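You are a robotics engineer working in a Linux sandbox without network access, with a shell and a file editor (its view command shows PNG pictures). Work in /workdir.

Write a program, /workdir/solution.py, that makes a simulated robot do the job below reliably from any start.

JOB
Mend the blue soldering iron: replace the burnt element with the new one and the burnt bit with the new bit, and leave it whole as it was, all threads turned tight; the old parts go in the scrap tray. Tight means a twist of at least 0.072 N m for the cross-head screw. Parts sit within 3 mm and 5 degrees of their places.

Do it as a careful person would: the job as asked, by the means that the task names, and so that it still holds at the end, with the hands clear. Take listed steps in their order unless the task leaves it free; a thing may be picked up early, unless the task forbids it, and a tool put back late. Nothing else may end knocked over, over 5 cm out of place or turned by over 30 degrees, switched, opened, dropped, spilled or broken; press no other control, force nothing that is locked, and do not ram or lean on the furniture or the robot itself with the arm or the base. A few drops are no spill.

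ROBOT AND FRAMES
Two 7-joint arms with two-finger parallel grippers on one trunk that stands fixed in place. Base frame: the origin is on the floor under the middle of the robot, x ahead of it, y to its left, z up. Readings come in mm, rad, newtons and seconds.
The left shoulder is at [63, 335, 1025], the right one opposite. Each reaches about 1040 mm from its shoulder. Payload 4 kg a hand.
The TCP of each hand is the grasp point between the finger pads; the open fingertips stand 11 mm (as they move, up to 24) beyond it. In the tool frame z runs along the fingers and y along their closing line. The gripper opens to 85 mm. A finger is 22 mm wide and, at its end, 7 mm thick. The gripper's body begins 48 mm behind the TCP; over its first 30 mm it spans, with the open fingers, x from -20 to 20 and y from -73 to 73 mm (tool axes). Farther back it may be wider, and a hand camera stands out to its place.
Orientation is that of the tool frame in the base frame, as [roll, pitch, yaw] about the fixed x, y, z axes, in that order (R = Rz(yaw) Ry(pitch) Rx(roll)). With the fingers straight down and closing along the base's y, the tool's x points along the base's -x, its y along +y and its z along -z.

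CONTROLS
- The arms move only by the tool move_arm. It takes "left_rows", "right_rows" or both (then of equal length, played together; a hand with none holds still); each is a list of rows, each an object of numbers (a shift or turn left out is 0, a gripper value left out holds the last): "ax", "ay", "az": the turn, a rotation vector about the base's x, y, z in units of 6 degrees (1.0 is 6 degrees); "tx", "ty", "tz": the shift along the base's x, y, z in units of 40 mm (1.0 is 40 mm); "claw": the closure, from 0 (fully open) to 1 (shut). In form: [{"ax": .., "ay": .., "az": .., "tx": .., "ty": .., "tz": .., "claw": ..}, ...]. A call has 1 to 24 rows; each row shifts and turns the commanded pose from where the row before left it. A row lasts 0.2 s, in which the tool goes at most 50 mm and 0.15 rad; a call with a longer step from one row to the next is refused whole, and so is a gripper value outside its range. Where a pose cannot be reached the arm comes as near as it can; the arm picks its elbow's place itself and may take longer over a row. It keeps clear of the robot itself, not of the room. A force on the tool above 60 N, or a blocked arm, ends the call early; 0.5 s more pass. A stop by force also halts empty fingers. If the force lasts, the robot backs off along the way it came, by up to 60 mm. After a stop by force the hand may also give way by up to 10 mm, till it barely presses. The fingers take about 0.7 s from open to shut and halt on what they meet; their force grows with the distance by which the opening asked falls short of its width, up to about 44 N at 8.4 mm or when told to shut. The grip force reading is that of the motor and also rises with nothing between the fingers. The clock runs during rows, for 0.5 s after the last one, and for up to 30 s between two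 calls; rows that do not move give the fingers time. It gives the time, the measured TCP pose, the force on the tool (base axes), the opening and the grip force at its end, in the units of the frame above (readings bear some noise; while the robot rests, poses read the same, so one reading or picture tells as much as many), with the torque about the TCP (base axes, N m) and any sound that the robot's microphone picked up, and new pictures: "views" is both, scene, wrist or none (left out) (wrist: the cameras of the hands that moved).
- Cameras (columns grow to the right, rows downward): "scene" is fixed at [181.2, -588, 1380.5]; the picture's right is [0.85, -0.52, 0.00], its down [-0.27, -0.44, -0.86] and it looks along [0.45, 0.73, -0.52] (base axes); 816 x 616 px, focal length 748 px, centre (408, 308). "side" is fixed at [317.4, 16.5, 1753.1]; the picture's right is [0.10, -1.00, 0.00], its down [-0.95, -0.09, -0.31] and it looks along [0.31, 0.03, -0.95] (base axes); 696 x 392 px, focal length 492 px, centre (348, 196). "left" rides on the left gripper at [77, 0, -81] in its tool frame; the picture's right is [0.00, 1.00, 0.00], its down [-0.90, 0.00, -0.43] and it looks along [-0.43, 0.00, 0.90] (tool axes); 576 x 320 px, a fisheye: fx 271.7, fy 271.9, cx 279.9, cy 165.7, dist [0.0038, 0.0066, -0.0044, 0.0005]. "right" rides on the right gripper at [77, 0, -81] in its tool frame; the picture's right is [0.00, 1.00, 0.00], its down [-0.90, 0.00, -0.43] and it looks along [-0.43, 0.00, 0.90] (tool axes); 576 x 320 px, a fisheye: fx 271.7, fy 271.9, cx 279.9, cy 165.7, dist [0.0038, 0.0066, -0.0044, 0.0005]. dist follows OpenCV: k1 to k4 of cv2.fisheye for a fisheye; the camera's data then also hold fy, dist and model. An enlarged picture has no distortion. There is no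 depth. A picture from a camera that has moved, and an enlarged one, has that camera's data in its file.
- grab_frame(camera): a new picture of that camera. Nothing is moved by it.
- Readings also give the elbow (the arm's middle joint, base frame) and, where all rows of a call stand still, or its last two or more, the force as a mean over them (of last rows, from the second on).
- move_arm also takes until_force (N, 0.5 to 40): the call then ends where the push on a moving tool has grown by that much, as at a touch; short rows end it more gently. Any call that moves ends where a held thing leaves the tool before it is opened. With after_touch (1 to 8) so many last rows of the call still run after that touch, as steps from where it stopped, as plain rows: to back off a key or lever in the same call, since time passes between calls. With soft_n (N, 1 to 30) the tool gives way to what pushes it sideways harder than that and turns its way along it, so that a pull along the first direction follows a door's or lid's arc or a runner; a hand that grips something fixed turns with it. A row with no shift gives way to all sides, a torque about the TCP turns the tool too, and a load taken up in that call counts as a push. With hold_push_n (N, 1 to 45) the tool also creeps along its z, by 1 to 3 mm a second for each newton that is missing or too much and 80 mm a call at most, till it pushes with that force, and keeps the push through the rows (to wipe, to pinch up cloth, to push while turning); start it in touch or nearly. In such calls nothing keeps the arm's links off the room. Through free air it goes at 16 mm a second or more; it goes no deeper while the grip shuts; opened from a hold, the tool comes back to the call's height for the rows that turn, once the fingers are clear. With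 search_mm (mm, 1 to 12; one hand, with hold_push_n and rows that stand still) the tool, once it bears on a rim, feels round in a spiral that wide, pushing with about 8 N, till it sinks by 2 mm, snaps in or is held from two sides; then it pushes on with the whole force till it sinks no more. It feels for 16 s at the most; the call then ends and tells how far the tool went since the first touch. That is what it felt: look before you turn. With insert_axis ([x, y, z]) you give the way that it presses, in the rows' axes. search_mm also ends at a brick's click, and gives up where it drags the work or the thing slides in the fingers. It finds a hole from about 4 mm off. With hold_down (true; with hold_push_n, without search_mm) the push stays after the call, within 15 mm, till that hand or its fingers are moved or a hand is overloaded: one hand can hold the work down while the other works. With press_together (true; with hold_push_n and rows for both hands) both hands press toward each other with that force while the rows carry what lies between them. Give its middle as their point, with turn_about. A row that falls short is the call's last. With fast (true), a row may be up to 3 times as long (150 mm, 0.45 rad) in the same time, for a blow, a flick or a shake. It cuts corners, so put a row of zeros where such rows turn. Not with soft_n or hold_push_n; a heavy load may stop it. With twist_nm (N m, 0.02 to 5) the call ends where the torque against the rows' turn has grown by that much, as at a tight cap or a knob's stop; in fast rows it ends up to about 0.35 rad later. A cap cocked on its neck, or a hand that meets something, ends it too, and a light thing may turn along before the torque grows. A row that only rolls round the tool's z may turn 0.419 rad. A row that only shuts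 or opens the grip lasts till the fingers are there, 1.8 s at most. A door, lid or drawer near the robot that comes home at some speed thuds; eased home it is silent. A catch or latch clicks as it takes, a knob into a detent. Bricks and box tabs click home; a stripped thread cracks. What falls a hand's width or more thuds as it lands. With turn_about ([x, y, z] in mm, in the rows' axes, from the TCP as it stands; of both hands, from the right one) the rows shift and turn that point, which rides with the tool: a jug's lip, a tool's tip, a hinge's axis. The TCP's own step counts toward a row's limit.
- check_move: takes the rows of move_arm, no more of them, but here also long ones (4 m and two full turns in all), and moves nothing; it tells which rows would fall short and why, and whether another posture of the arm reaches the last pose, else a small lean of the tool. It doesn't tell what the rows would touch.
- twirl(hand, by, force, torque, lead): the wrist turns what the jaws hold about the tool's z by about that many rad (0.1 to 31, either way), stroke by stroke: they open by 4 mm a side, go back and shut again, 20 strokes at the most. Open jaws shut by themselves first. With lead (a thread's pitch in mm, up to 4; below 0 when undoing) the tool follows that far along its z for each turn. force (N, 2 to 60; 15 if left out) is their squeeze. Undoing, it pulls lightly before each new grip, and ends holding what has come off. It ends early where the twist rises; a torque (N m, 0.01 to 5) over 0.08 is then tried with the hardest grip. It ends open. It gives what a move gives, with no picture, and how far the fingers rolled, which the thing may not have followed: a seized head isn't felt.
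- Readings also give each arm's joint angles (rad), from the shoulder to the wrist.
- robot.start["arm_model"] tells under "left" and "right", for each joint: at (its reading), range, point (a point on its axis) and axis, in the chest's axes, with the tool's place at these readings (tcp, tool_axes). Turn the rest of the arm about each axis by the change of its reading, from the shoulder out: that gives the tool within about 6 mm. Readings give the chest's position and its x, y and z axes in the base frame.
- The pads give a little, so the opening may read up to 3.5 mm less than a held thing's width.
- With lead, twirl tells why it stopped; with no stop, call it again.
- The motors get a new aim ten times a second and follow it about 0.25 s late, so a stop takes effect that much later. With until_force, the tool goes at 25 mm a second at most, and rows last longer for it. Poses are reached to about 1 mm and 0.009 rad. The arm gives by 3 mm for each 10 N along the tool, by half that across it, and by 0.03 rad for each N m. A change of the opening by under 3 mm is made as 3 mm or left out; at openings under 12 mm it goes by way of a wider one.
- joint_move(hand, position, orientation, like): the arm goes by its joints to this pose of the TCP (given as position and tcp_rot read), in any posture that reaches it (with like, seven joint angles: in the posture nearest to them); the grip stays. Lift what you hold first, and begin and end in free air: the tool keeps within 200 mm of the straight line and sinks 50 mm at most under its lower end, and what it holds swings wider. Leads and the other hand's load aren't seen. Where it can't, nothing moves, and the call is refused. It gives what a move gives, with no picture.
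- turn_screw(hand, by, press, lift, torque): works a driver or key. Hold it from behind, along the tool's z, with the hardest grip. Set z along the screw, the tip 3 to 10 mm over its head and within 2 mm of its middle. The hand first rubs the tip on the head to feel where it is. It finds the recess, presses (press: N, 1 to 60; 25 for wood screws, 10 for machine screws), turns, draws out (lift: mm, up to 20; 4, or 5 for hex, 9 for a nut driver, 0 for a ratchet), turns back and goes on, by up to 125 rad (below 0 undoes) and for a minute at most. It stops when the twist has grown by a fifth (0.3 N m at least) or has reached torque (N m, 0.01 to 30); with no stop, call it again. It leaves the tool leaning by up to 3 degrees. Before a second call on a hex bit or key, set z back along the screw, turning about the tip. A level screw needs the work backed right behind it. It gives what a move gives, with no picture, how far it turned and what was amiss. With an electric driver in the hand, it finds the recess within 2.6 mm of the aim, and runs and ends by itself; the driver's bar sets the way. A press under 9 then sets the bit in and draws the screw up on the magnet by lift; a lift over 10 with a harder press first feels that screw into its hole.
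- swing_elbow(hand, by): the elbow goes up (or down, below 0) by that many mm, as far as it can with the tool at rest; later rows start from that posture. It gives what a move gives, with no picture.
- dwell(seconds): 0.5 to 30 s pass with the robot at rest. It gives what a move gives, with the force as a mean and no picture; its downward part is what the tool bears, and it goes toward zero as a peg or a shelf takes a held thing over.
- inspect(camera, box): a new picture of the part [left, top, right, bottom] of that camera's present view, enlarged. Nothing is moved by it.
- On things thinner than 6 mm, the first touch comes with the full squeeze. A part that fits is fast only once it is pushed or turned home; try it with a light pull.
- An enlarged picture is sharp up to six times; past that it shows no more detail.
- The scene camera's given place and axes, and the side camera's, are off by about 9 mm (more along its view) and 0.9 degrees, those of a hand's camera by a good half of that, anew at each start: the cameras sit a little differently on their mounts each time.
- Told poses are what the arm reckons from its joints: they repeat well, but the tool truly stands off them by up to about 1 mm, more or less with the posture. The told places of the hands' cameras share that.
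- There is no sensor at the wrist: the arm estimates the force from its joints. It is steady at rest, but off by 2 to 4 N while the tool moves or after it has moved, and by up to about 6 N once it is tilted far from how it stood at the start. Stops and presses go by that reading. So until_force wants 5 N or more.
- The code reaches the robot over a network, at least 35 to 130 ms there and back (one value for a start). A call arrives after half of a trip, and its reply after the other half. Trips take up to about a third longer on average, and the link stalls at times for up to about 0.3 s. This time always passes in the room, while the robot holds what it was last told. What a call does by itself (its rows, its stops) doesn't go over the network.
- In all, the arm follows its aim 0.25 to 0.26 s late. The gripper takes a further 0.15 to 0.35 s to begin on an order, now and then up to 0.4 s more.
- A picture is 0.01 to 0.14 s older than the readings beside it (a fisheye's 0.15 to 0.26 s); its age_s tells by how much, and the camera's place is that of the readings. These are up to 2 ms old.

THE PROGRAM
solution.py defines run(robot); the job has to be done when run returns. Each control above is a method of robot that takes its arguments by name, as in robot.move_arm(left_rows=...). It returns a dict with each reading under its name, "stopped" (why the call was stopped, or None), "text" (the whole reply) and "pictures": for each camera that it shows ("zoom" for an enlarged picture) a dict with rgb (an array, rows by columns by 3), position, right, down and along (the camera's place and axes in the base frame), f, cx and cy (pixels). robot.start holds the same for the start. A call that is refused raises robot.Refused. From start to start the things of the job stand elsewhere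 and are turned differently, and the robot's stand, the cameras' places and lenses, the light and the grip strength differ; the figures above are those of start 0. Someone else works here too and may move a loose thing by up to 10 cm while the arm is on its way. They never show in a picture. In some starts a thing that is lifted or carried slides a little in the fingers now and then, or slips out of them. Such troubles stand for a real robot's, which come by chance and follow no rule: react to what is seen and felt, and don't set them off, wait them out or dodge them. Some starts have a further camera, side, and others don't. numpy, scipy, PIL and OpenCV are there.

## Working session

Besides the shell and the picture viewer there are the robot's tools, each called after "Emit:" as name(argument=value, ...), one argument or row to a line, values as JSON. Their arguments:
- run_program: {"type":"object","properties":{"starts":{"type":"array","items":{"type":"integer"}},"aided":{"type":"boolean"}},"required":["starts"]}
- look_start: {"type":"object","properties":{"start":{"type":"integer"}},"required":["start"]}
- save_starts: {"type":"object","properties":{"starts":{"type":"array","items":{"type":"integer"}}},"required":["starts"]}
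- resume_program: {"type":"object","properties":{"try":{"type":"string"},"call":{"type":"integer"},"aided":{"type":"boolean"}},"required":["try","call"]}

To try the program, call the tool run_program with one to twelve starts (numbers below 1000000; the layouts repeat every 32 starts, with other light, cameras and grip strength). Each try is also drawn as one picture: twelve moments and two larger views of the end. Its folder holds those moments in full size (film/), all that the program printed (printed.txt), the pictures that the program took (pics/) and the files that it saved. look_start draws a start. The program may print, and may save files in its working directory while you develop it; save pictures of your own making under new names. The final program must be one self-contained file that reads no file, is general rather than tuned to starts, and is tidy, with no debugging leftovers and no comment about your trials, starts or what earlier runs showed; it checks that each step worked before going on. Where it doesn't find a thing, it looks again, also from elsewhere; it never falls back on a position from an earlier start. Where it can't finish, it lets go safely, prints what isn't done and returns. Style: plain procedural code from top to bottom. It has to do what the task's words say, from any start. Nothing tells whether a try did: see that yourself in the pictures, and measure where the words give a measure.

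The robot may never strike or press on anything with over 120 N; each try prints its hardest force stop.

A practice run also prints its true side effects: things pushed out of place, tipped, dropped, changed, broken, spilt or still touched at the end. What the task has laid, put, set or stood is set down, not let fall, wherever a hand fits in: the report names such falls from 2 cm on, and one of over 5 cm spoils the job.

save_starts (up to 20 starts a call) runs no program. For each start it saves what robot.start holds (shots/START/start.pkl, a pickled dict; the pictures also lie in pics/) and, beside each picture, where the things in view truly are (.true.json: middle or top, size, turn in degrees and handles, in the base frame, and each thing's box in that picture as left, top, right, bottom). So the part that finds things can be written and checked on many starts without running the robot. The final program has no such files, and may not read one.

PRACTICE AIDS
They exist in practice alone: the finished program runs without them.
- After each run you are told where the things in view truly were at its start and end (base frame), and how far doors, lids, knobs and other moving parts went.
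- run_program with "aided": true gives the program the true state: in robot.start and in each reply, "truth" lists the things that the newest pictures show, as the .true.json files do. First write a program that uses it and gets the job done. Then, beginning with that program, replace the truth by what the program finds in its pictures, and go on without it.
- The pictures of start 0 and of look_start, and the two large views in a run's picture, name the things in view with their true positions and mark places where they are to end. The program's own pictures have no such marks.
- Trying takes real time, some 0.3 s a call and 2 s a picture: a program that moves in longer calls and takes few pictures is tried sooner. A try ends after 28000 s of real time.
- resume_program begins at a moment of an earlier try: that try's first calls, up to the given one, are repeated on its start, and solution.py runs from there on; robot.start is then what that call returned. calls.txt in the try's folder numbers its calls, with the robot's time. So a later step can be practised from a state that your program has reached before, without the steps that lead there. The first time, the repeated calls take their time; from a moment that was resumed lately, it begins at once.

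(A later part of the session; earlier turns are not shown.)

View /workdir/tmp/a.png

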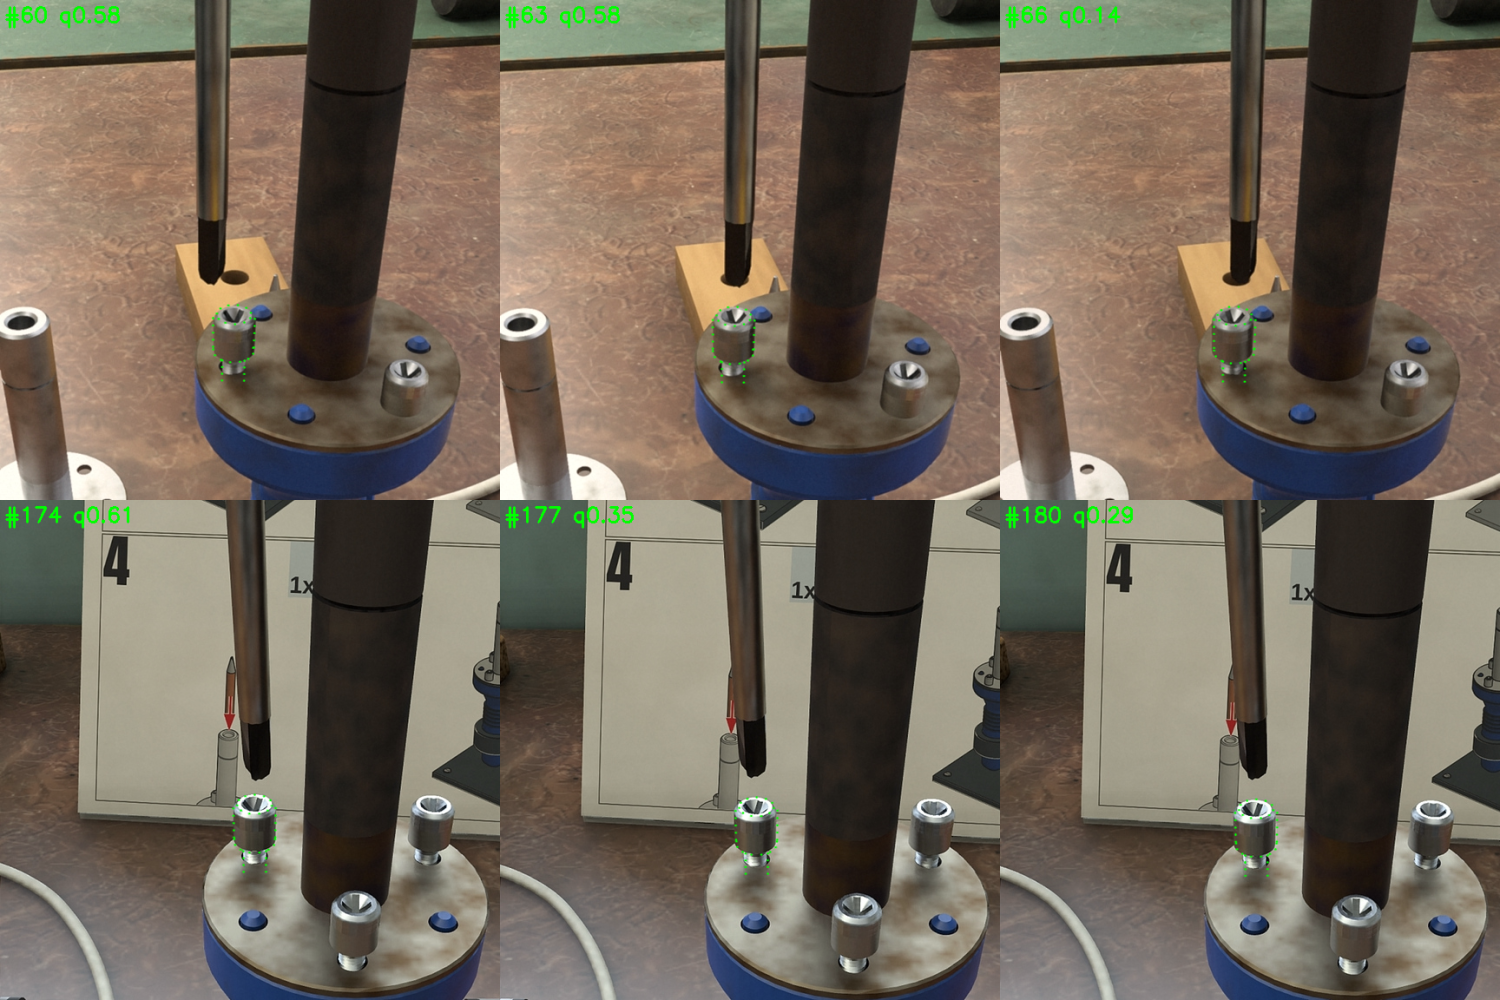

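```bash
cd /workdir && wc -l src/*.py && cat src/p1.py
```

```text
  120 src/dev.py
  338 src/p1.py
   56 src/p2.py
   37 src/p3.py
  218 src/p4.py
   60 src/p5.py
  150 src/p6.py
  191 src/p7.py
  163 src/p8.py
   50 src/p9.py
 1383 total
"""Mend the soldering iron: change its element and its bit.

Lengths are in mm. A pose is a pair (position, rotation matrix). The frame of a
round part has its origin at the part's foot and its z along the part's axis.
"""
import functools
import itertools
import time

import cv2
import numpy as np
from scipy.optimize import least_squares
from scipy.spatial.transform import Rotation

X, Y, UP = np.eye(3)
HANDS = ("left", "right")
SIDE = {"left": 1, "right": -1}

state = {}      # the robot, its last reading, the cameras' mounts, the bench's height
things = {}     # name -> pose in the base frame, as last seen or set down
hosts = {}      # name -> the thing that it sits on or in
held = {}       # hand -> (name, pose in the tool frame)


class Failed(Exception):
    """A step did not work."""


class Dropped(Failed):
    """A thing has left the fingers; the arguments are its name and the place."""


def kind_of(name):
    return name.split()[-1]


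def other_hand(hand):
    return HANDS[hand == "left"]


# ---------------------------------------------------------------- geometry

def unit(v):
    return v / np.linalg.norm(v, axis=-1, keepdims=True)


def turn(vector):
    return Rotation.from_rotvec(vector).as_matrix()


def turn_between(a, b):
    return Rotation.from_matrix(b @ np.swapaxes(a, -1, -2)).as_rotvec()


def about(axis, degrees):
    return turn(axis * np.radians(degrees))


def heading(degrees):
    return about(UP, degrees) @ X


def bearing(v):
    return np.degrees(np.arctan2(v[1], v[0]))


def join(a, b):
    return a[0] + a[1] @ b[0], a[1] @ b[1]


def invert(a):
    return -a[1].T @ a[0], a[1].T


def place(frame, points):
    return np.asarray(points, float) @ frame[1].T + frame[0]


def shifted(frame, shift):
    return frame[0] + shift, frame[1]


def backed(tool, distance):
    return shifted(tool, -distance * tool[1][:, 2])


def spun(frame, degrees):
    return frame[0], frame[1] @ about(UP, degrees)


def close(a, b, distance, degrees):
    return np.linalg.norm(a[0] - b[0]) < distance and np.linalg.norm(turn_between(a[1], b[1])) < np.radians(degrees)


def tool_axes(side, tilt):
    """The tool leans by tilt from straight down, its wrist toward the bearing side, its camera on top."""
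    return about(UP, side) @ about(Y, tilt + 180)


# ---------------------------------------------------------------- readings and plain moves

def call(name, **args):
    reply = getattr(state["robot"], name)(**args)
    if "left_position" in reply:
        state["now"] = reply
    return reply


def reading(hand, name):
    return np.array(state["now"][hand + "_" + name], float)


def pose(hand):
    return reading(hand, "position"), Rotation.from_euler("xyz", reading(hand, "tcp_rot")).as_matrix()


def width(hand):
    return float(reading(hand, "gripper_width"))


def fingertip(opening):
    """How far the fingertips stand beyond the TCP."""
    return np.sqrt(57.5 ** 2 - (opening / 2 - 5.7) ** 2) - 33


def row(shift=(0, 0, 0), spin=(0, 0, 0)):
    values = np.r_[np.asarray(shift) / 40, np.degrees(spin) / 6]
    return dict(zip(("tx", "ty", "tz", "ax", "ay", "az"), values.tolist()))


def check_grip(hand):
    if hand in held and width(hand) < THICKNESS[kind_of(held[hand][0])] / 2:
        name, grasp = held.pop(hand)
        raise Dropped(name, join(pose(hand), grasp)[0])


def play(hand, rows, **how):
    """Run rows; tell why they were stopped, if they were."""
    for first in range(0, len(rows), 24):
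        stopped = call("move_arm", **{hand + "_rows": rows[first:first + 24]}, **how)["stopped"]
        check_grip(hand)
        if stopped:
            return stopped
    return None


def shift_by(hand, shift, step=30, **how):
    count = int(np.linalg.norm(shift) / step) + 1
    return play(hand, [row(np.asarray(shift) / count)] * count, **how)


def move_to(hand, goal, step=30, **how):
    start = pose(hand)
    shift, spin = goal[0] - start[0], turn_between(start[1], goal[1])
    count = int(max(np.linalg.norm(shift) / step, np.linalg.norm(spin) / 0.14)) + 1
    return play(hand, [row(shift / count, spin / count)] * count, **how)


def settle(hand, point, goal, within=0.5, tries=4):
    """Nudge the tool until a point of the tool frame is at the goal."""
    for _ in range(tries):
        miss = goal - place(pose(hand), point)
        if np.linalg.norm(miss) < within:
            break
        shift_by(hand, 0.85 * miss)


def set_fingers(hand, opening):
    call("move_arm", **{hand + "_rows": [{"claw": float(np.clip(1 - opening / 85, 0, 1))}]})


# ---------------------------------------------------------------- the arm's model

def chain(hand, angles):
    """Tool poses, joint points and joint axes for many sets of joint angles."""
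    model = state["arms"][hand]
    axes = np.tile(np.array(state["now"]["chest axes"]).T, (len(angles), 1, 1))
    origin = np.tile(state["now"]["chest position"], (len(angles), 1))
    points, hinges = [], []
    for k in range(7):
        point, hinge = np.array(model["point"][k]), unit(np.array(model["axis"][k]))
        points.append(axes @ point + origin)
        hinges.append(axes @ hinge)
        axes = axes @ turn(np.outer(angles[:, k] - model["at"][k], hinge))
        origin = points[-1] - axes @ point
    return (axes @ model["tcp"] + origin, axes @ np.array(model["tool_axes"]).T,
            np.stack(points, 1), np.stack(hinges, 1))


def solve_joints(hand, angles, position, axes, rounds):
    """Damped inverse kinematics; gives the angles, the miss in mm and the nearness to a singular posture."""
    low, high = np.array(state["arms"][hand]["range"]).T
    for _ in range(rounds):
        at, facing, points, hinges = chain(hand, angles)
        miss = np.hstack([(position - at) / 300, turn_between(facing, axes)])
        rates = np.concatenate([np.cross(hinges, at[:, None] - points) / 300, hinges], 2)
        gram = np.swapaxes(rates, 1, 2) @ rates
        step = (rates @ np.linalg.solve(gram + 1e-3 * np.eye(6), miss[..., None]))[..., 0]
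        step /= np.maximum(1, np.abs(step).max(1, keepdims=True) / 0.5)
        angles = np.clip(angles + step, low + 0.06, high - 0.06)
    return angles, 300 * np.linalg.norm(miss, axis=1), np.sqrt(np.abs(np.linalg.eigvalsh(gram)[:, 0]))


def arm_balls(hand, angles, opening):
    """Balls that cover the hand and the forearm: their middles and radii."""
    at, facing, points, _ = chain(hand, angles)
    tip, half = fingertip(opening), opening / 2
    balls = [(77, 0, -100, 25), (50, 0, -125, 25), (0, 0, -70, 25)]
    balls += [(0, 0, z, 40) for z in (-120, -155, -195, -235, -275)] + [(0, 0, -310, 58)]
    for s in (-1, 1):
        balls += [(-43, 9 * s, -92, 12), (-43, 9 * s, -110, 12), (56, 27 * s, -154, 22)]
        balls += [(x, s * (half + y), tip - z, 0) for x in (-11, 11) for y, z in ((0, 0), (7, 0), (10, 18), (16, 38))]
        balls += [(0, s * (half + 12), tip - 55, 17), (0, s * (half / 3 + 40), -63, 21)]
    balls = np.array(balls)
    middles = at[:, None] + balls[:, :3] @ np.swapaxes(facing, 1, 2)
    forearm = [points[:, 5] + (points[:, 3] - points[:, 5]) * f for f in (0.2, 0.4, 0.6, 0.8, 1)]
    return np.concatenate([middles, np.stack(forearm, 1)], 1), np.r_[balls[:, 3], [55] * 5]


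def gaps(middles, radii, skip=()):
    """The room that each ball has from the bench and from the known things on it."""
    room = middles[..., 2] - state["bench"]
    for name, frame in things.items():
        if name in skip:
            continue
        for a, b, radius, top in BULK[kind_of(name)]:
            a, b = place(frame, [a, b])
            run = (b - a)[:2]
            off = middles[..., :2] - a[:2]
            off = off - np.clip(off @ run / (run @ run + 1e-9), 0, 1)[..., None] * run
            out, over = np.linalg.norm(off, axis=-1) - radius, middles[..., 2] - max(a[2], b[2]) - top
            room = np.minimum(room, np.hypot(np.maximum(out, 0), np.maximum(over, 0))
                              + np.minimum(np.maximum(out, over), 0))
    return room - radii


def load_balls(hand, angles):
    """Balls that cover what the hand holds."""
    if hand not in held:
        return np.empty((len(angles), 0, 3)), np.empty(0)
    name, grasp = held[hand]
    at, facing, _, _ = chain(hand, angles)
    balls = np.array([(*end, radius) for a, b, radius, _ in BULK[kind_of(name)] for end in np.linspace(a, b, 5)])
    return at[:, None] + place(grasp, balls[:, :3]) @ np.swapaxes(facing, 1, 2), balls[:, 3]


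def clearance(hand, angles, opening, skip=(), loaded=False):
    """The least room of the arm, and if loaded of what it holds, in each posture."""
    middles, radii = arm_balls(hand, angles, opening)
    room = (gaps(middles, radii, skip) - np.minimum(radii, 30) / 3).min(1)
    middles, radii = middles[:, radii > 20], radii[radii > 20]
    if loaded and hand in held:
        load = load_balls(hand, angles)
        room = np.minimum(room, gaps(*load, skip).min(1))
        middles, radii = np.concatenate([middles, load[0]], 1), np.r_[radii, load[1]]
    other = other_hand(hand)
    posture = reading(other, "joint angles")[None]
    for theirs, their_radii in (arm_balls(other, posture, width(other)), load_balls(other, posture)):
        apart = np.linalg.norm(middles[:, :, None] - theirs[0], axis=-1) - radii[:, None] - their_radii
        room = np.minimum(room, apart.min((1, 2), initial=1e3) - 10)
    return room


def rate_routes(hand, routes, opening, skip=()):
    """For each route, a list of tool poses: its cost and the best posture to begin it in."""
    here = reading(hand, "joint angles")
    seeds = [here] + [[here[0] / 2, 0.6, 0, 1.5, roll, pitch, spin] for roll, pitch in ((0, 1), (0, -0.6), (1.5, 1), (-1.5, 1))
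                      for spin in (-2, 0, 2)]
    positions = np.repeat([[p for p, _ in route] for route in routes], len(seeds), 0)
    axes = np.repeat([[a for _, a in route] for route in routes], len(seeds), 0)
    low, high = np.array(state["arms"][hand]["range"]).T
    first = angles = solve_joints(hand, np.tile(seeds, (len(routes), 1)), positions[:, 0], axes[:, 0], 20)[0]
    worst = np.zeros(len(angles))
    for k in range(positions.shape[1]):
        angles, miss, ease = solve_joints(hand, angles, positions[:, k], axes[:, k], 5)
        margin = np.minimum(angles - low, high - angles).min(1)
        room = clearance(hand, angles, opening, skip)
        worst = np.maximum(worst, 10 * np.maximum(miss - 0.5, 0) + 20 * np.maximum(0.3 - margin, 0)
                           + 60 * np.maximum(0.12 - ease, 0) + 10 * np.maximum(0.5 - room, 0)
                           + 0.15 * np.maximum(12 - room, 0) + np.maximum(np.abs(angles[:, 2]) - 0.8, 0))
    cost = (worst + 0.3 * np.abs(first - here).max(1)).reshape(len(routes), -1)
    return cost.min(1), first.reshape(len(routes), -1, 7)[np.arange(len(routes)), cost.argmin(1)]


def ways_between(hand, ends):
    """Ways from one posture to another, as lists of postures: the straight one, raised ones, then random ones."""
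    yield ends
    dice = np.random.default_rng(0)
    detours = [(count, height, back, 0) for height, back in ((100, 0), (160, 0), (220, 0), (290, 0), (290, 80), (360, 60), (360, 160))
               for count in (2, 4)]
    for count, height, back, scatter in detours + [(4, *dice.uniform((150, 0), (400, 180)), 0.25) for _ in range(80)]:
        knots = np.linspace(*ends, count) + scatter * dice.normal(size=(count, 7)) * np.r_[0.3, [1] * (count - 2), 0.3][:, None]
        at, facing, points, _ = chain(hand, knots)
        at += back * unit((points[:, 1] - at) * (1, 1, 0))
        at[:, 2] = np.maximum(at[:, 2], state["bench"] + height)
        yield np.vstack([ends[0], solve_joints(hand, knots, at, facing, 10)[0], ends[1]])


def travel(hand, goal):
    """Go by the joints to a posture, on the first way that has enough room; near its ends less will do."""
    ends = np.array([reading(hand, "joint angles"), goal])
    end_points, end_rooms = chain(hand, ends)[0], clearance(hand, ends, width(hand), loaded=True) - 2
    best = -np.inf, -np.inf, None
    for way in ways_between(hand, ends):
        postures = np.vstack([np.linspace(a, b, 25) for a, b in zip(way, way[1:])])
        rooms = clearance(hand, postures, width(hand), loaded=True)
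        wanted = (end_rooms + 0.2 * np.linalg.norm(chain(hand, postures)[0][:, None] - end_points, axis=2)).min(1)
        best = max(best, ((rooms - np.minimum(wanted, 25)).min(), rooms.min(), way), key=lambda each: each[0])
        if best[0] >= 0:
            break
    _, room, way = best
    if room < min(*end_rooms, 3):
        raise Failed("no clear way for the %s arm" % hand)
    for a, b in zip(way, way[1:]):
        for angles in np.linspace(a, b, int(np.ceil(np.abs(b - a)[:6].max() / 1.0 - 0.005)) + 1)[1:]:
            at, facing, _, _ = chain(hand, angles[None])
            stopped = call("joint_move", hand=hand, position=at[0].tolist(), like=angles.tolist(),
                           orientation=Rotation.from_matrix(facing[0]).as_euler("xyz").tolist())["stopped"]
            check_grip(hand)
            if stopped:
                raise Failed("the %s arm was stopped on its way" % hand)


def begin_route(hand, routes, opening, skip=(), extra=0):
    """Choose the best of the routes, go to its first pose and give its number."""
    costs, postures = rate_routes(hand, routes, opening, skip)
    best = int(np.argmin(costs + extra))
    if costs[best] > 12:
        raise Failed("the %s hand finds no way to get there" % hand)
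    travel(hand, postures[best])
    return best


def park(hand):
    if np.linalg.norm(pose(hand)[0] - (380, 430 * SIDE[hand], state["bench"] + 380)) < 20:
        return
    begin_route(hand, [[(np.array([380, 430 * SIDE[hand], state["bench"] + 380]), tool_axes(side, 10))]
                       for side in (120, 180, 240)], width(hand))
```

```bash
cd /workdir && cat src/p2.py src/p3.py src/p4.py
```

```text
# ---------------------------------------------------------------- the things' shapes

def rectangle(length, breadth, z, corner=0):
    x, y = length / 2, breadth / 2
    return ([((corner - x, s * y, z), (x - corner, s * y, z)) for s in (-1, 1)]
            + [((s * x, corner - y, z), (s * x, y - corner, z)) for s in (-1, 1)])


def ring(z, radius, bearings):
    return [(*(22 * heading(b))[:2], z, radius) for b in bearings]


# Colours as log(red / green), log(green / blue) and how far they may be off.
COLOURS = {"yellow": (0.21, 1.04, 0.5), "red": (0.7, 0.24, 0.33), "wood": (0.25, 0.45, 0.2), "orange": (0.42, 0.35, 0.2),
           "grey": (0.04, 0.06, 0.15)}
# profile: the round wall as (z, radius); rims: circles as (x, y, z, radius); edges: straight lines;
# spot: a point near its middle; size: how far it reaches from there; grain: the size of its telling features;
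# rests: ways to rest on the bench as (tilt, height of the spot, colour of the spot).
SHAPES = {
    "screw": {"profile": [(0, 2.5), (9.5, 2.5), (9.5, 4.5), (19, 4.5)], "rims": [(0, 0, 19, 3.7), (0, 0, 9.5, 4.5)],
              "spot": (0, 0, 14), "size": 15, "grain": 1.5, "rests": [(90, 4.5, "grey"), (180, 5, None)]},
    "bit": {"profile": [(0, 4), (46.5, 4), (62, 0.8)], "rims": [(0, 0, 0, 4)],
            "spot": (0, 0, 50), "size": 45, "grain": 2.5, "rests": [(90, 4, "grey")]},
    "element": {"profile": [(0, 6), (11, 6), (11, 30), (12.5, 30), (12.5, 9.15), (99, 9.15)],
                "rims": [(0, 0, 12.5, 30), (0, 0, 11, 30), (0, 0, 12.5, 9.15), (0, 0, 99, 9.15), (0, 0, 99, 4.4)]
                + ring(12.5, 2.9, range(0, 360, 60)),
                "spot": (0, 0, 50), "size": 55, "grain": 4.5, "rests": [(0, 50, None), (103.5, 20, "grey")]},
    "driver": {"profile": [(1, 7), (4, 12.5), (7, 15.3), (11, 16.3), (50, 16.3), (62, 15.3), (79, 12.4), (85, 12), (94.5, 13.1),
                           (97.5, 12.7), (100.5, 11.5), (103.1, 8), (104, 3), (188.5, 3), (188.5, 2.55), (200.5, 2.55), (204, 0.9)],
               "rims": [(0, 0, 16, 16.3), (0, 0, 79, 12.4), (0, 0, 101, 11), (0, 0, 188.5, 3), (0, 0, 204, 0.9)],
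               "spot": (0, 0, 92), "size": 112, "grain": 5, "rests": [(91.8, 13, "orange")]},
    "iron": {"profile": [(-14, 30), (-2, 30)], "rims": [(0, 0, -2, 30), (0, 0, -14, 30)],
             "spot": (0, 0, 0), "size": 40, "grain": 5, "rests": [(0, 142, None)]},
    "tray": {"edges": rectangle(160, 120, 25, 10), "spot": (0, 0, 4), "size": 100, "grain": 6, "rests": [(0, 4, "yellow")]},
    "rack": {"edges": rectangle(160, 50, 22), "rims": [(x, 0, 22, 2.7) for x in (-60, -30, 0)] + [(52, 0, 22, 7.1)],
             "spot": (15, 0, 22), "size": 90, "grain": 5, "rests": [(0, 22, "red")]},
    "spares": {"edges": rectangle(140, 50, 22), "rims": [(-30, 0, 22, 7.3), (45, 0, 22, 5)],
               "spot": (0, 0, 22), "size": 75, "grain": 5, "rests": [(0, 22, "wood")]},
    "pivot": {},
    "pad": {"edges": [((0, y, -15), (0, y, 15)) for y in (-2.5, 2.5)] + [((0, -2, z), (0, 2, z)) for z in (-17, 17)] * 2},
}
THICKNESS = {"screw": 9, "bit": 8, "element": 18, "driver": 26}
# Room that a thing takes up: walls from a to b in its frame, their half width and their height above the line.
BULK = {
    "screw": [((0, 0, 3), (0, 0, 15), 4.5, 4)],
    "bit": [((0, 0, 4), (0, 0, 58), 4, 4)],
    "element": [((0, 0, 9), (0, 0, 90), 9, 9), ((-21, 0, 11), (21, 0, 11), 9, 1), ((0, -21, 11), (0, 21, 11), 9, 1)],
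    "driver": [((0, 0, 17), (0, 0, 87), 17, 17), ((0, 0, 100), (0, 0, 201), 3, 3)],
    "iron": [((0, 0, 0), (0, 0, 0), 30, 0), ((-10, 0, -60), (10, 0, -60), 48, 0)]
    + [((x, -300, 0), (x, 140, 0), 30, top) for x, top in ((255, -75), (290, 0), (330, 125))],      # with the leaflet behind it
    "tray": [(a, b, 3, 28) for a, b in rectangle(154, 114, 0)],
    "rack": [((-60, 0, 0), (60, 0, 0), 28, 22)],
    "spares": [((-50, 0, 0), (50, 0, 0), 28, 22)],
}


# ---------------------------------------------------------------- pictures

MOUNT = np.array([77.0, 0, -81]), about(Y, -25.42) @ about(UP, 90)


def snap(hand, box):
    """An enlarged picture from a hand's camera, taken at rest."""
    time.sleep(0.3)
    picture = call("inspect", camera=hand, box=[int(v) for v in box])["pictures"]["zoom"]
    axes = Rotation.from_matrix(np.array([picture[k] for k in ("right", "down", "along")]).T).as_matrix()
    return {"hand": hand, "tool": join((np.array(picture["position"]), axes), invert(MOUNT)), "opening": width(hand),
            "f": picture["f"], "centre": np.array([picture["cx"], picture["cy"]]) - 0.5, "rgb": picture["rgb"]}


def look(hand, point, reach):
    """A picture of all that lies within reach of a point."""
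    seen = place(invert(join(pose(hand), state["mounts"][hand])), point)
    aside = np.hypot(*seen[:2]) + 1e-6
    middle = 272 * np.arctan2(aside, seen[2]) * seen[:2] / aside + (280, 166)
    half = np.clip(272 * reach / np.linalg.norm(seen), 27, 159)
    middle = np.clip(middle, (half + 90, half), (470 - half, 320 - half))
    return snap(hand, np.r_[middle - half, middle + half])


def camera(view):
    return join(view["tool"], state["mounts"][view["hand"]])


def project(view, points):
    seen = place(invert(camera(view)), points)
    return seen[..., :2] / np.maximum(seen[..., 2:], 1) * view["f"] + view["centre"]


def rays(view, pixels):
    return np.concatenate([(pixels - view["centre"]) / view["f"], np.ones_like(pixels[..., :1])], -1) @ camera(view)[1].T


# ---------------------------------------------------------------- fitting shapes to pictures

@functools.lru_cache(None)
def sample_shape(kind, spacing):
    """Points and tangents on a shape's edges; heights, radii and slopes on its round wall."""
    shape = SHAPES[kind]
    points, tangents, wall = [np.empty((0, 3))], [np.empty((0, 3))], [np.empty((0, 3))]
    for x, y, z, radius in shape.get("rims", ()):
        angles = np.linspace(0, 2 * np.pi, int(6 * radius / spacing + 12 / max(spacing, 2)), endpoint=False)
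        out = np.c_[np.cos(angles), np.sin(angles), 0 * angles]
        points.append(out * radius + (x, y, z))
        tangents.append(np.cross(UP, out))
    for a, b in np.array(shape.get("edges", ()), float):
        points.append(np.linspace(a, b, 2 * int(np.linalg.norm(b - a) / spacing) + 3)[1::2])
        tangents.append(unit(b - a) + 0 * points[-1])
    profile = np.array(shape.get("profile", ()), float)
    for a, b in zip(profile, profile[1:]):
        if b[0] - a[0] > 2.5:
            steps = np.linspace(a, b, 2 * int((b[0] - a[0] + 4) / spacing) + 3)[1::2]
            wall.append(np.c_[steps, np.full(len(steps), (b[1] - a[1]) / (b[0] - a[0]))])
    return np.vstack(points), np.vstack(tangents), np.vstack(wall).T


def outline(view, kind, positions, axes, spacing):
    """For many poses of a shape: the points of its edges and silhouette, their pixels and the lines' normals there."""
    points, tangents, (z, radius, slope) = sample_shape(kind, spacing)
    eye = ((camera(view)[0] - positions)[:, None] @ axes)[:, 0]
    cosine = (radius - slope * (z - eye[:, 2:])) / np.hypot(eye[:, :1], eye[:, 1:2])
    points, tangents = [np.tile(points, (len(eye), 1, 1))], [np.tile(tangents, (len(eye), 1, 1))]
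    for sign in (-1, 1):
        angle = np.arctan2(eye[:, 1:2], eye[:, :1]) + sign * np.arccos(np.clip(cosine, -1, 1))
        out = np.stack([np.cos(angle), np.sin(angle), 0 * angle], -1)
        points.append(out * radius[:, None] + z[:, None] * UP)
        tangents.append((out * slope[:, None] + UP) * (np.abs(cosine) < 0.9)[..., None])
    points = np.concatenate(points, 1) @ np.swapaxes(axes, 1, 2) + positions[:, None]
    pixels = project(view, points)
    along = project(view, points + np.concatenate(tangents, 1) @ np.swapaxes(axes, 1, 2)) - pixels
    return points, pixels, along[..., ::-1] * (1, -1) / (np.linalg.norm(along, axis=-1, keepdims=True) + 1e-6)


def behind_fingers(view, points):
    start = place(invert(view["tool"]), points)
    way = state["mounts"][view["hand"]][0] - start
    tip, half = fingertip(view["opening"]), view["opening"] / 2
    hidden = np.zeros(points.shape[:-1], bool)
    for low, high in (((-11.6, half + 1, tip - 39), (11.6, half + 9, tip - 1)), ((-11.6, half + 8, tip - 39), (11.6, half + 17, tip - 7)),
                      ((-21, half + 1, -90), (21, 76, tip - 39)), ((-38, 0, -120), (38, 45, -55))):
        for mirror in ((1, 1, 1), (1, -1, 1)):
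            cuts = (np.array([low, high])[:, None] * mirror - start.reshape(-1, 3)) / (way.reshape(-1, 3) + 1e-9)
            hidden |= (np.maximum(cuts.min(0).max(1), 0) < np.minimum(cuts.max(0).min(1), 1)).reshape(hidden.shape)
    return hidden


def behind_part(view, points, kind, frame):
    if kind in ("rack", "spares"):
        return (np.abs(place(invert(frame), points)) < (68, 24, 21.5)).all(1)
    if "profile" not in SHAPES[kind]:
        return np.zeros(len(points), bool)
    z, radius = np.array(SHAPES[kind]["profile"], float).T
    start = place(invert(frame), points)
    way = place(invert(frame), camera(view)[0]) - start
    nearest = np.maximum(-(start * way)[:, :2].sum(1) / (way * way)[:, :2].sum(1), 0.003)
    shares = np.c_[(z - start[:, 2:]) / way[:, 2:], nearest]
    limit = np.c_[np.tile(radius, (len(points), 1)), np.interp(start[:, 2] + nearest * way[:, 2], z, radius, 0, 0)]
    out = np.linalg.norm(start[:, None, :2] + shares[..., None] * way[:, None, :2], axis=-1)
    return ((out < limit - 0.3) & (shares > 0.002) & (shares < 1)).any(1)


def sample(image, pixels):
    flat = np.resize(np.clip(pixels, -9, 9999).astype(np.float32), (pixels.size // 2000 + 1, 1000, 2))
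    values = cv2.remap(image, flat, None, cv2.INTER_LINEAR).reshape(-1, image.shape[2])
    return values[:pixels.size // 2].reshape(pixels.shape[:-1] + image.shape[2:])


def doubled(normals):
    return np.stack([normals[..., 0] ** 2 - normals[..., 1] ** 2, 2 * normals[..., 0] * normals[..., 1]], -1)


def blurred(view, blur):
    return cv2.GaussianBlur(view["rgb"].astype(np.float32), (0, 0), float(np.clip(blur, 1, 15)))


def edge_map(view, blur):
    """The direction of the picture's edges as a doubled angle, at a blur of so many pixels."""
    blur = 1.4 ** round(np.log(np.clip(blur, 1, 15)) / np.log(1.4))
    if blur not in view:
        gy, gx = np.gradient(np.sqrt(blurred(view, blur) + 10) * blur, axis=(0, 1))
        view[blur] = np.dstack([(gx * gx - gy * gy).sum(2), 2 * (gx * gy).sum(2)]) / ((gx * gx + gy * gy).sum(2, keepdims=True) + 0.5)
    return view[blur]


def carried(parts, frame):
    """The parts, moved as one body till the first has that pose."""
    return [(kind, join(frame, join(invert(parts[0][1]), own))) for kind, own in parts]


def fit(views, parts, spread, move):
    """Better a move of the parts, so that their outline lies on the edges in the views; gives what refine gives."""
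    origin = parts[0][1]
    others = [(kind_of(name), frame) for name, frame in things.items()]
    others += [(kind_of(name), join(pose(hand), grasp)) for hand, (name, grasp) in held.items()]
    others = [(kind, frame) for kind, frame in others if all(kind != k or np.linalg.norm(frame[0] - f[0]) > 25 for k, f in parts)]
    for reach in np.geomspace(1.5, 0.35, 6):
        frame = join(origin, (move[:3], turn(move[3:])))
        moved = carried(parts, frame)
        rates, offsets, weights, scales = [], [], [], []
        for view in views:
            lines = [outline(view, kind, f[0][None], f[1][None], 1.5) for kind, f in moved]
            points, pixels, normals = (np.vstack([line[k][0] for line in lines]) for k in range(3))
            shown = normals.any(1) & (pixels > 5).all(1) & (pixels < np.array(view["rgb"].shape[1::-1]) - 6).all(1)
            if parts[0][0] != "pad":
                shown &= ~behind_fingers(view, points)
            for kind, f in moved + others:
                shown &= ~behind_part(view, points, kind, f)
            points, pixels, normals = points[shown], pixels[shown], normals[shown]
            if len(points) < 8:
                continue
            eye, facing = camera(view)
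            zoom = view["f"] / ((points - eye) @ facing[:, 2])
            push = np.c_[normals, -((pixels - view["centre"]) * normals).sum(1) / view["f"]] @ facing.T
            offset, weight = nearest_edges(view, pixels, normals, max(2, reach * zoom.mean()))
            rates.append(np.c_[push @ origin[1], np.cross(points - frame[0], push) @ origin[1]])
            offsets.append(offset / zoom)
            weights.append(weight)
            scales.append(np.maximum(0.2, 0.8 / zoom))
        if not rates:
            return origin, 0
        rates, offsets, weights, scales = np.vstack(rates), np.hstack(offsets), np.hstack(weights), np.hstack(scales)
        step = np.zeros(6)
        for scale in np.geomspace(reach, reach / 4, 5):
            trust = weights / (1 + ((offsets - rates @ step) / np.maximum(scale, scales)) ** 2) ** 2 / (4 * scales) ** 2
            step = np.linalg.solve(rates.T @ (rates * trust[:, None]) + np.diag(spread ** -2), rates.T @ (trust * offsets) - move / spread ** 2)
        move = move + step
    agree = weights @ (np.abs(offsets - rates @ step) < 1.5 * scales)
    return join(origin, (move[:3], turn(move[3:]))), agree / max(len(weights) + 10, 0.25 * len(shown))


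def nearest_edges(view, pixels, normals, reach):
    """How far the best edge lies from each pixel along its normal, and how clear it is."""
    image, edges = blurred(view, 1), edge_map(view, 1)
    steps = np.arange(-reach - 1, reach + 1.01, 0.5)
    across = pixels[:, None] + normals[:, None] * steps[:, None]
    cut = sum(sample(image, across + k * normals[:, None, ::-1] * (1, -1)) for k in (-1.5, 0, 1.5)) / 3
    slope = np.linalg.norm(cut[:, 2:] - cut[:, :-2], axis=2) / np.sqrt(cut[:, 1:-1].mean(2) + 10)
    peak = (slope[:, 1:-1] >= slope[:, 2:]) & (slope[:, 1:-1] > slope[:, :-2])
    merit = np.sqrt(slope[:, 1:-1]) * peak * np.exp(-(steps[2:-2] / reach) ** 2)
    best, each = merit.argmax(1) + 1, np.arange(len(pixels))
    a, b, c = (slope[each, best + k] for k in (-1, 0, 1))
    offset = steps[best + 1] + np.clip(0.25 * (a - c) / np.minimum(a - 2 * b + c, -1e-6), -0.25, 0.25)
    straight = (unit(sample(edges, across[each, best + 1]) + 1e-9) * doubled(normals)).sum(1) > 0.7
    return offset, np.clip(b / 0.8, 0, 1) * peak.any(1) * straight


def rate_poses(views, parts, positions, axes, slack, spacing):
    """How well edges run along the parts' outlines, to within slack, for many poses of the first part."""
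    score = np.zeros(len(positions))
    for view in views:
        seen = np.flatnonzero((np.abs(project(view, positions) - 288) < 288 + 1e9 * (len(positions) < 999)).all(1))
        for some in np.array_split(seen, len(seen) // 3000 + 1) if len(seen) else ():
            edges = edge_map(view, 0.6 * slack * view["f"] / np.linalg.norm(positions[seen[::50]] - camera(view)[0], axis=1).mean())
            for kind, (offset, turned) in carried(parts, (np.zeros(3), np.eye(3))):
                _, pixels, normals = outline(view, kind, positions[some] + axes[some] @ offset, axes[some] @ turned, spacing)
                score[some] += (sample(edges, pixels) * doubled(normals)).sum((1, 2))
    return score


def refine(views, parts, spread):
    """Move parts as one body, by about spread (mm and degrees, in the first part's axes), onto the edges in the views.

    Gives the first part's pose and the share of the visible outline that lies on edges.
    """
    origin, dice = parts[0][1], np.random.default_rng(0)
    spread = np.maximum(spread, 1e-3) * np.repeat([1, np.pi / 180], 3)
    moves, stride = np.zeros((1, 6)), 1.0
    for slack in np.geomspace(max(spread[:3].max() / 2, 0.6), 0.5, 3):
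        moves = np.vstack([moves, moves[dice.integers(len(moves), size=500)] + dice.normal(size=(500, 6)) * stride])
        shifts, turns = np.split(moves * spread, 2, 1)
        score = rate_poses(views, parts, place(origin, shifts), origin[1] @ turn(turns), slack, max(3, 2 * slack))
        moves = moves[np.argsort(0.01 * score.max() * (moves ** 2).sum(1) - score)[:15]]
        stride *= 0.4
    return fit(views, parts, spread, moves[0] * spread)


def rate_colour(views, points, colour, blur):
    """Above 0 where the views mostly show that colour."""
    score = np.zeros(len(points))
    for view in views:
        rgb = sample(blurred(view, blur * view["f"] / np.linalg.norm(points - camera(view)[0], axis=1).mean()), project(view, points))
        off = np.linalg.norm(-np.diff(np.log(rgb + 5)) - COLOURS[colour][:2], axis=1) / COLOURS[colour][2]
        score += np.maximum(1 - off ** 2, -0.3) * (rgb.min(1) > 0) * ~behind_fingers(view, points)
    return score


def search(views, parts, middle, reach):
    """Find parts, the first of which rests on the bench within reach (x, y) of middle; gives its pose and the fit's quality."""
    shape = SHAPES[parts[0][0]]
    spot, grain, found = np.array(shape["spot"], float), shape["grain"], [(None, 0)]
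    for tilt, height, colour in shape["rests"]:
        grid = np.meshgrid(*[np.arange(m - r, m + r, grain) for m, r in zip(middle, reach)], [state["bench"] + height])
        anchors, yaws = np.stack(grid, -1).reshape(-1, 3), (0, 60)
        if colour:
            score = rate_colour(views, anchors, colour, grain / 3)
            anchors = anchors[np.argsort(-score)[:min(3000, (score > 0).sum())]]
            yaws = np.arange(0, 360, 100 * grain / shape["size"])
        axes = np.tile([about(UP, yaw) @ about(Y, tilt) for yaw in yaws], (len(anchors), 1, 1))
        positions = np.repeat(anchors, len(yaws), 0) - axes @ spot
        keep = np.argsort(-rate_poses(views, parts, positions, axes, grain, 4 * grain))[:900]
        positions, axes = positions[keep], axes[keep]
        score = rate_poses(views, parts, positions, axes, 0.8 * grain, grain)
        for _ in range(min(6, len(score))):
            guess = positions[score.argmax()], axes[score.argmax()]
            score[np.linalg.norm(positions - guess[0], axis=1) + 30 * np.linalg.norm(axes - guess[1], axis=(1, 2)) < 5 * grain] = -1e9
            near = sorted(views, key=lambda view: np.abs(project(view, place(guess, spot)) - (288, 230)).max())[:3]
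            lean, spin = 3 * (tilt % 180 > 0), 15 if "profile" in shape else 3
            found.append(refine(near, carried(parts, guess), (grain / 1.5, grain / 1.5, 2, lean, lean, spin)))
    return max(found, key=lambda each: each[1])
```

```bash
cd /workdir && cat src/p5.py src/p6.py
```

```text
# ---------------------------------------------------------------- calibrating the hands' cameras

def bench_matches(views):
    """Spots of the bench's grain that two views share, as (view, pixels, view, pixels)."""
    sift, found, pairs = cv2.SIFT_create(3000, contrastThreshold=0.005), [], []
    grid = np.dstack(np.meshgrid(np.arange(380, 880.0), np.arange(-650, 650.0), [state["bench"]]))
    for view in views:
        pixels = project(view, grid).astype(np.float32)
        flat = cv2.remap(cv2.cvtColor(view["rgb"], cv2.COLOR_RGB2GRAY), pixels, None, cv2.INTER_LINEAR)
        inside = (pixels > 5).all(2) & (pixels < (570, 350)).all(2)
        keys, marks = sift.detectAndCompute(flat, inside.astype(np.uint8))
        spots = np.array([key.pt for key in keys]).reshape(-1, 2)
        if len(spots) > 15:
            found.append((view, spots, marks, project(view, np.c_[spots, 0 * spots[:, 0]] + grid[0, 0])))
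    for a, b in itertools.combinations(found, 2):
        near = (np.linalg.norm(a[1][:, None] - b[1], axis=2) < 60).astype(np.uint8)
        same = [(m[0].queryIdx, m[0].trainIdx) for m in cv2.BFMatcher().knnMatch(a[2], b[2], 2, mask=near)
                if len(m) == 2 and m[0].distance < 0.7 * m[1].distance]
        if len(same) > 15:
            i, j = np.array(same).T
            good = cv2.findHomography(a[1][i], b[1][j], cv2.RANSAC, 1.0)[1].ravel() > 0
            if good.sum() > 15:
                pairs.append((a[0], a[3][i[good]], b[0], b[3][j[good]]))
    return pairs


def on_level(view, pixels, height):
    eye, ways = camera(view)[0], rays(view, pixels)
    return eye + ways * (height - eye[2]) / ways[..., 2:]


def find_pads(view):
    """Where the middle of the finger pads is seen, in the camera's axes, and where it is, in the tool's."""
    middle = np.array([11, 0, fingertip(view["opening"]) - 20.5])
    frame = join(view["tool"], (middle, np.eye(3)))
    parts = [("pad", shifted(frame, frame[1][:, 1] * s * (view["opening"] / 2 + 4.1))) for s in (-1, 1)]
    found, quality = refine([view], parts, (1.5, 1, 3, 0, 0, 0))
    return place(invert(camera(view)), frame[0] + found[0] - parts[0][1][0]), middle, quality


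def calibrate(hand, views, pad_views):
    """Find how the camera sits on the hand, from the bench's grain and the finger pads; gives the bench's height."""
    pairs, pads = bench_matches(views), []
    if len(pairs) < 3:
        raise Failed("the %s camera could not be calibrated" % hand)

    def misfit(x):
        mount = state["mounts"][hand] = MOUNT[0] + x[:3], about(x[3:6], 1) @ MOUNT[1]
        grain = [(on_level(a, p, x[6]) - on_level(b, q, x[6])).ravel() * (200 / (200 + len(p))) for a, p, b, q in pairs]
        fingers = [np.tile(place(mount, seen) - middle, 100) for seen, middle, quality in pads if quality > 0.35]
        return np.concatenate(grain + fingers + [x[:3] / 3])

    x = np.r_[np.zeros(6), state["bench"]]
    for _ in range(3):
        x = least_squares(misfit, x, loss="soft_l1", f_scale=0.5).x
        misfit(x)
        pads[:] = [find_pads(view) for view in pad_views]
    return x[6]


# ---------------------------------------------------------------- finding the things

SCREWS = {"first screw": 180, "second screw": 300, "third screw": 60}       # their bearings on the iron
# Feet of the parts in their hosts' frames; the iron's origin is the middle of the flange's top.
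ELEMENT_SEAT, BIT_SEAT, SPARE_BIT_SEAT = (0, 0, -12.5), (0, 0, 64), (45, 0, 6)
TIGHT, LOOSE = -9.5, -4.5
WORK_AREA = (620, 0), (215, 520)
OVERVIEWS = ((600, 250, 1100, 170, 5), (500, 230, 1080, 170, 30), (470, 70, 1120, 180, 25), (580, 330, 1080, 90, 25),
             (560, 260, 1090, 20, 0))


def upright(point):
    return np.array(point, float), np.eye(3)


def screw_seat(name, height):
    return upright(22 * heading(SCREWS[name]) + height * UP)


def put_on(name, host, seat):
    things[name], hosts[name] = join(things[host], seat), host


def group(name):
    """The names of a thing's host and of all that sits on it, the host first."""
    host = hosts.get(name, name)
    return [host] + [guest for guest in things if hosts.get(guest) == host]


def parts_of(names):
    return [(kind_of(name), things[name]) for name in names]


def move_group(names, frame):
    things.update(zip(names, [own for _, own in carried(parts_of(names), frame)]))


def overviews(hand, askew=0):
    views = []
    park(other_hand(hand))
    for x, y, z, side, tilt in OVERVIEWS:
        begin_route(hand, [[(np.array([x, y * SIDE[hand], z], float), tool_axes(side * SIDE[hand] + askew, tilt))]], width(hand))
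        views.append(snap(hand, (120, 0, 440, 320)))
    park(hand)
    return views


def survey():
    """Calibrate both cameras and find all the things of the job."""
    views, heights = [], []
    for hand in HANDS:
        own = overviews(hand)
        pad_views = [snap(hand, (130, 180, 430, 320))]
        set_fingers(hand, 8)
        pad_views.append(snap(hand, (230, 180, 330, 280)))
        set_fingers(hand, 85)
        heights.append(calibrate(hand, own, pad_views))
        views += own
    state["bench"] = np.mean(heights)
    guests = {"iron": {"old element": upright(ELEMENT_SEAT), "old bit": upright(BIT_SEAT),
                       **{name: screw_seat(name, TIGHT) for name in SCREWS}},
              "spares": {"new bit": upright(SPARE_BIT_SEAT)}}
    for name in ("iron", "tray", "rack", "spares", "driver", "new element"):
        parts = [(kind_of(name), upright((0, 0, 0)))] + [(kind_of(guest), seat) for guest, seat in guests.get(name, {}).items()]
        frame, quality = search(views, parts, *WORK_AREA)
        if quality < 0.5:
            views += overviews("left", 25) + overviews("right", 25)
            frame, quality = search(views, parts, *WORK_AREA)
        if quality < 0.45:
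            raise Failed("the %s was not found" % name)
        things[name] = frame
        for guest, seat in guests.get(name, {}).items():
            put_on(guest, name, seat)


def sight(hand, name, rise=0):
    """Measure where a thing's host stands now; gives the view if it was seen. On the iron it looks so high up."""
    names = group(name)
    parts, shape = parts_of(names), SHAPES[kind_of(names[0])]
    middle = place(parts[0][1], shape["spot"])
    if names[0] == "iron":
        view = look(hand, middle + (10 + rise / 2) * UP, 45 + 0.6 * rise)
        frame, quality = refine([view], parts, (2, 2, 2, 0, 0, 0.7))
    else:
        view = look(hand, middle, shape["size"] + 70)
        lean = 2 * (parts[0][1][1][2, 2] < 0.9)
        near = refine([view], parts, (2, 2, 2, lean, lean, 10 if "profile" in shape else 2))
        far = search([view], parts, middle[:2], (110, 110))
        frame, quality = far if far[1] > near[1] + 0.05 else near
        if shape is SHAPES["element"] and quality > 0.45:
            frame = refine([view], carried(parts, frame), (0, 0, 0, 0, 0, 30))[0]
        if shape is SHAPES["tray"] and frame[1][:, 0] @ parts[0][1][1][:, 0] < 0:
            frame = spun(frame, 180)
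    if quality > 0.45:
        move_group(names, frame)
    return view if quality > 0.45 else None


def seen_at(view, name):
    """Whether a part is seen where it should sit on its host; its pose is brought up to date."""
    frame, quality = refine([view], parts_of([name]), (0.4, 0.4, 1.5, 0.7, 0.7, 2 if kind_of(name) == "element" else 0))
    if quality > 0.27:
        things[name] = frame
    return quality > 0.27


def confirm(hand, name, rise=0):
    """Look for a thing where it should be, also from higher up, else search the bench; tell whether it was there."""
    for attempt in range(3):
        if attempt:
            shift_by(hand, 30 * UP - 15 * pose(hand)[1][:, 2], step=10, until_force=10)
        view = sight(hand, name, rise)
        if view and (name not in hosts or seen_at(view, name)):
            return True
    lost = name if view else group(name)[0]
    if lost == "iron":
        raise Failed("the iron is not seen")
    hunt(lost, things[lost][0])
    return False


def hunt(name, place_lost):
    """Look for a thing on the bench, first around the place where it was lost, then farther off."""
    hosts.pop(name, None)
    things.setdefault(name, upright(place_lost))
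    names = group(name)
    parts, small = parts_of(names), SHAPES[kind_of(name)]["grain"] < 3
    height, stride = (170, 130) if small else (270, 190)
    saved = {each: things.pop(each) for each in names}
    (x, y), (half_x, half_y) = WORK_AREA
    spots = [(a, b) for a in np.arange(x - half_x + 50, x + half_x, stride) for b in np.arange(y - half_y + 50, y + half_y, stride)]
    for spot in [place_lost[:2]] + sorted(spots, key=lambda spot: np.linalg.norm(spot - place_lost[:2])):
        hand, views = HANDS[bool(spot[1] < 0)], []
        park(other_hand(hand))
        for sides in (range(100, 180, 20), range(200, 280, 20)):
            target = np.array([*spot, state["bench"]])
            routes = [[backed((target, tool_axes(side, 25)), height + more)] for side in sides for more in (0, 60, 130)]
            begin_route(hand, routes, width(hand), extra=np.tile([0, 1, 2], len(sides)))
            if hand not in held and width(hand) < 80:
                set_fingers(hand, 85)
            views.append(look(hand, target, 200))
        frame, quality = search(views, parts, spot, (stride, stride))
        if quality > 0.5:
            things.update(saved)
            move_group(names, frame)
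            park(hand)
            return
    raise Failed("the %s was not found again" % name)
```

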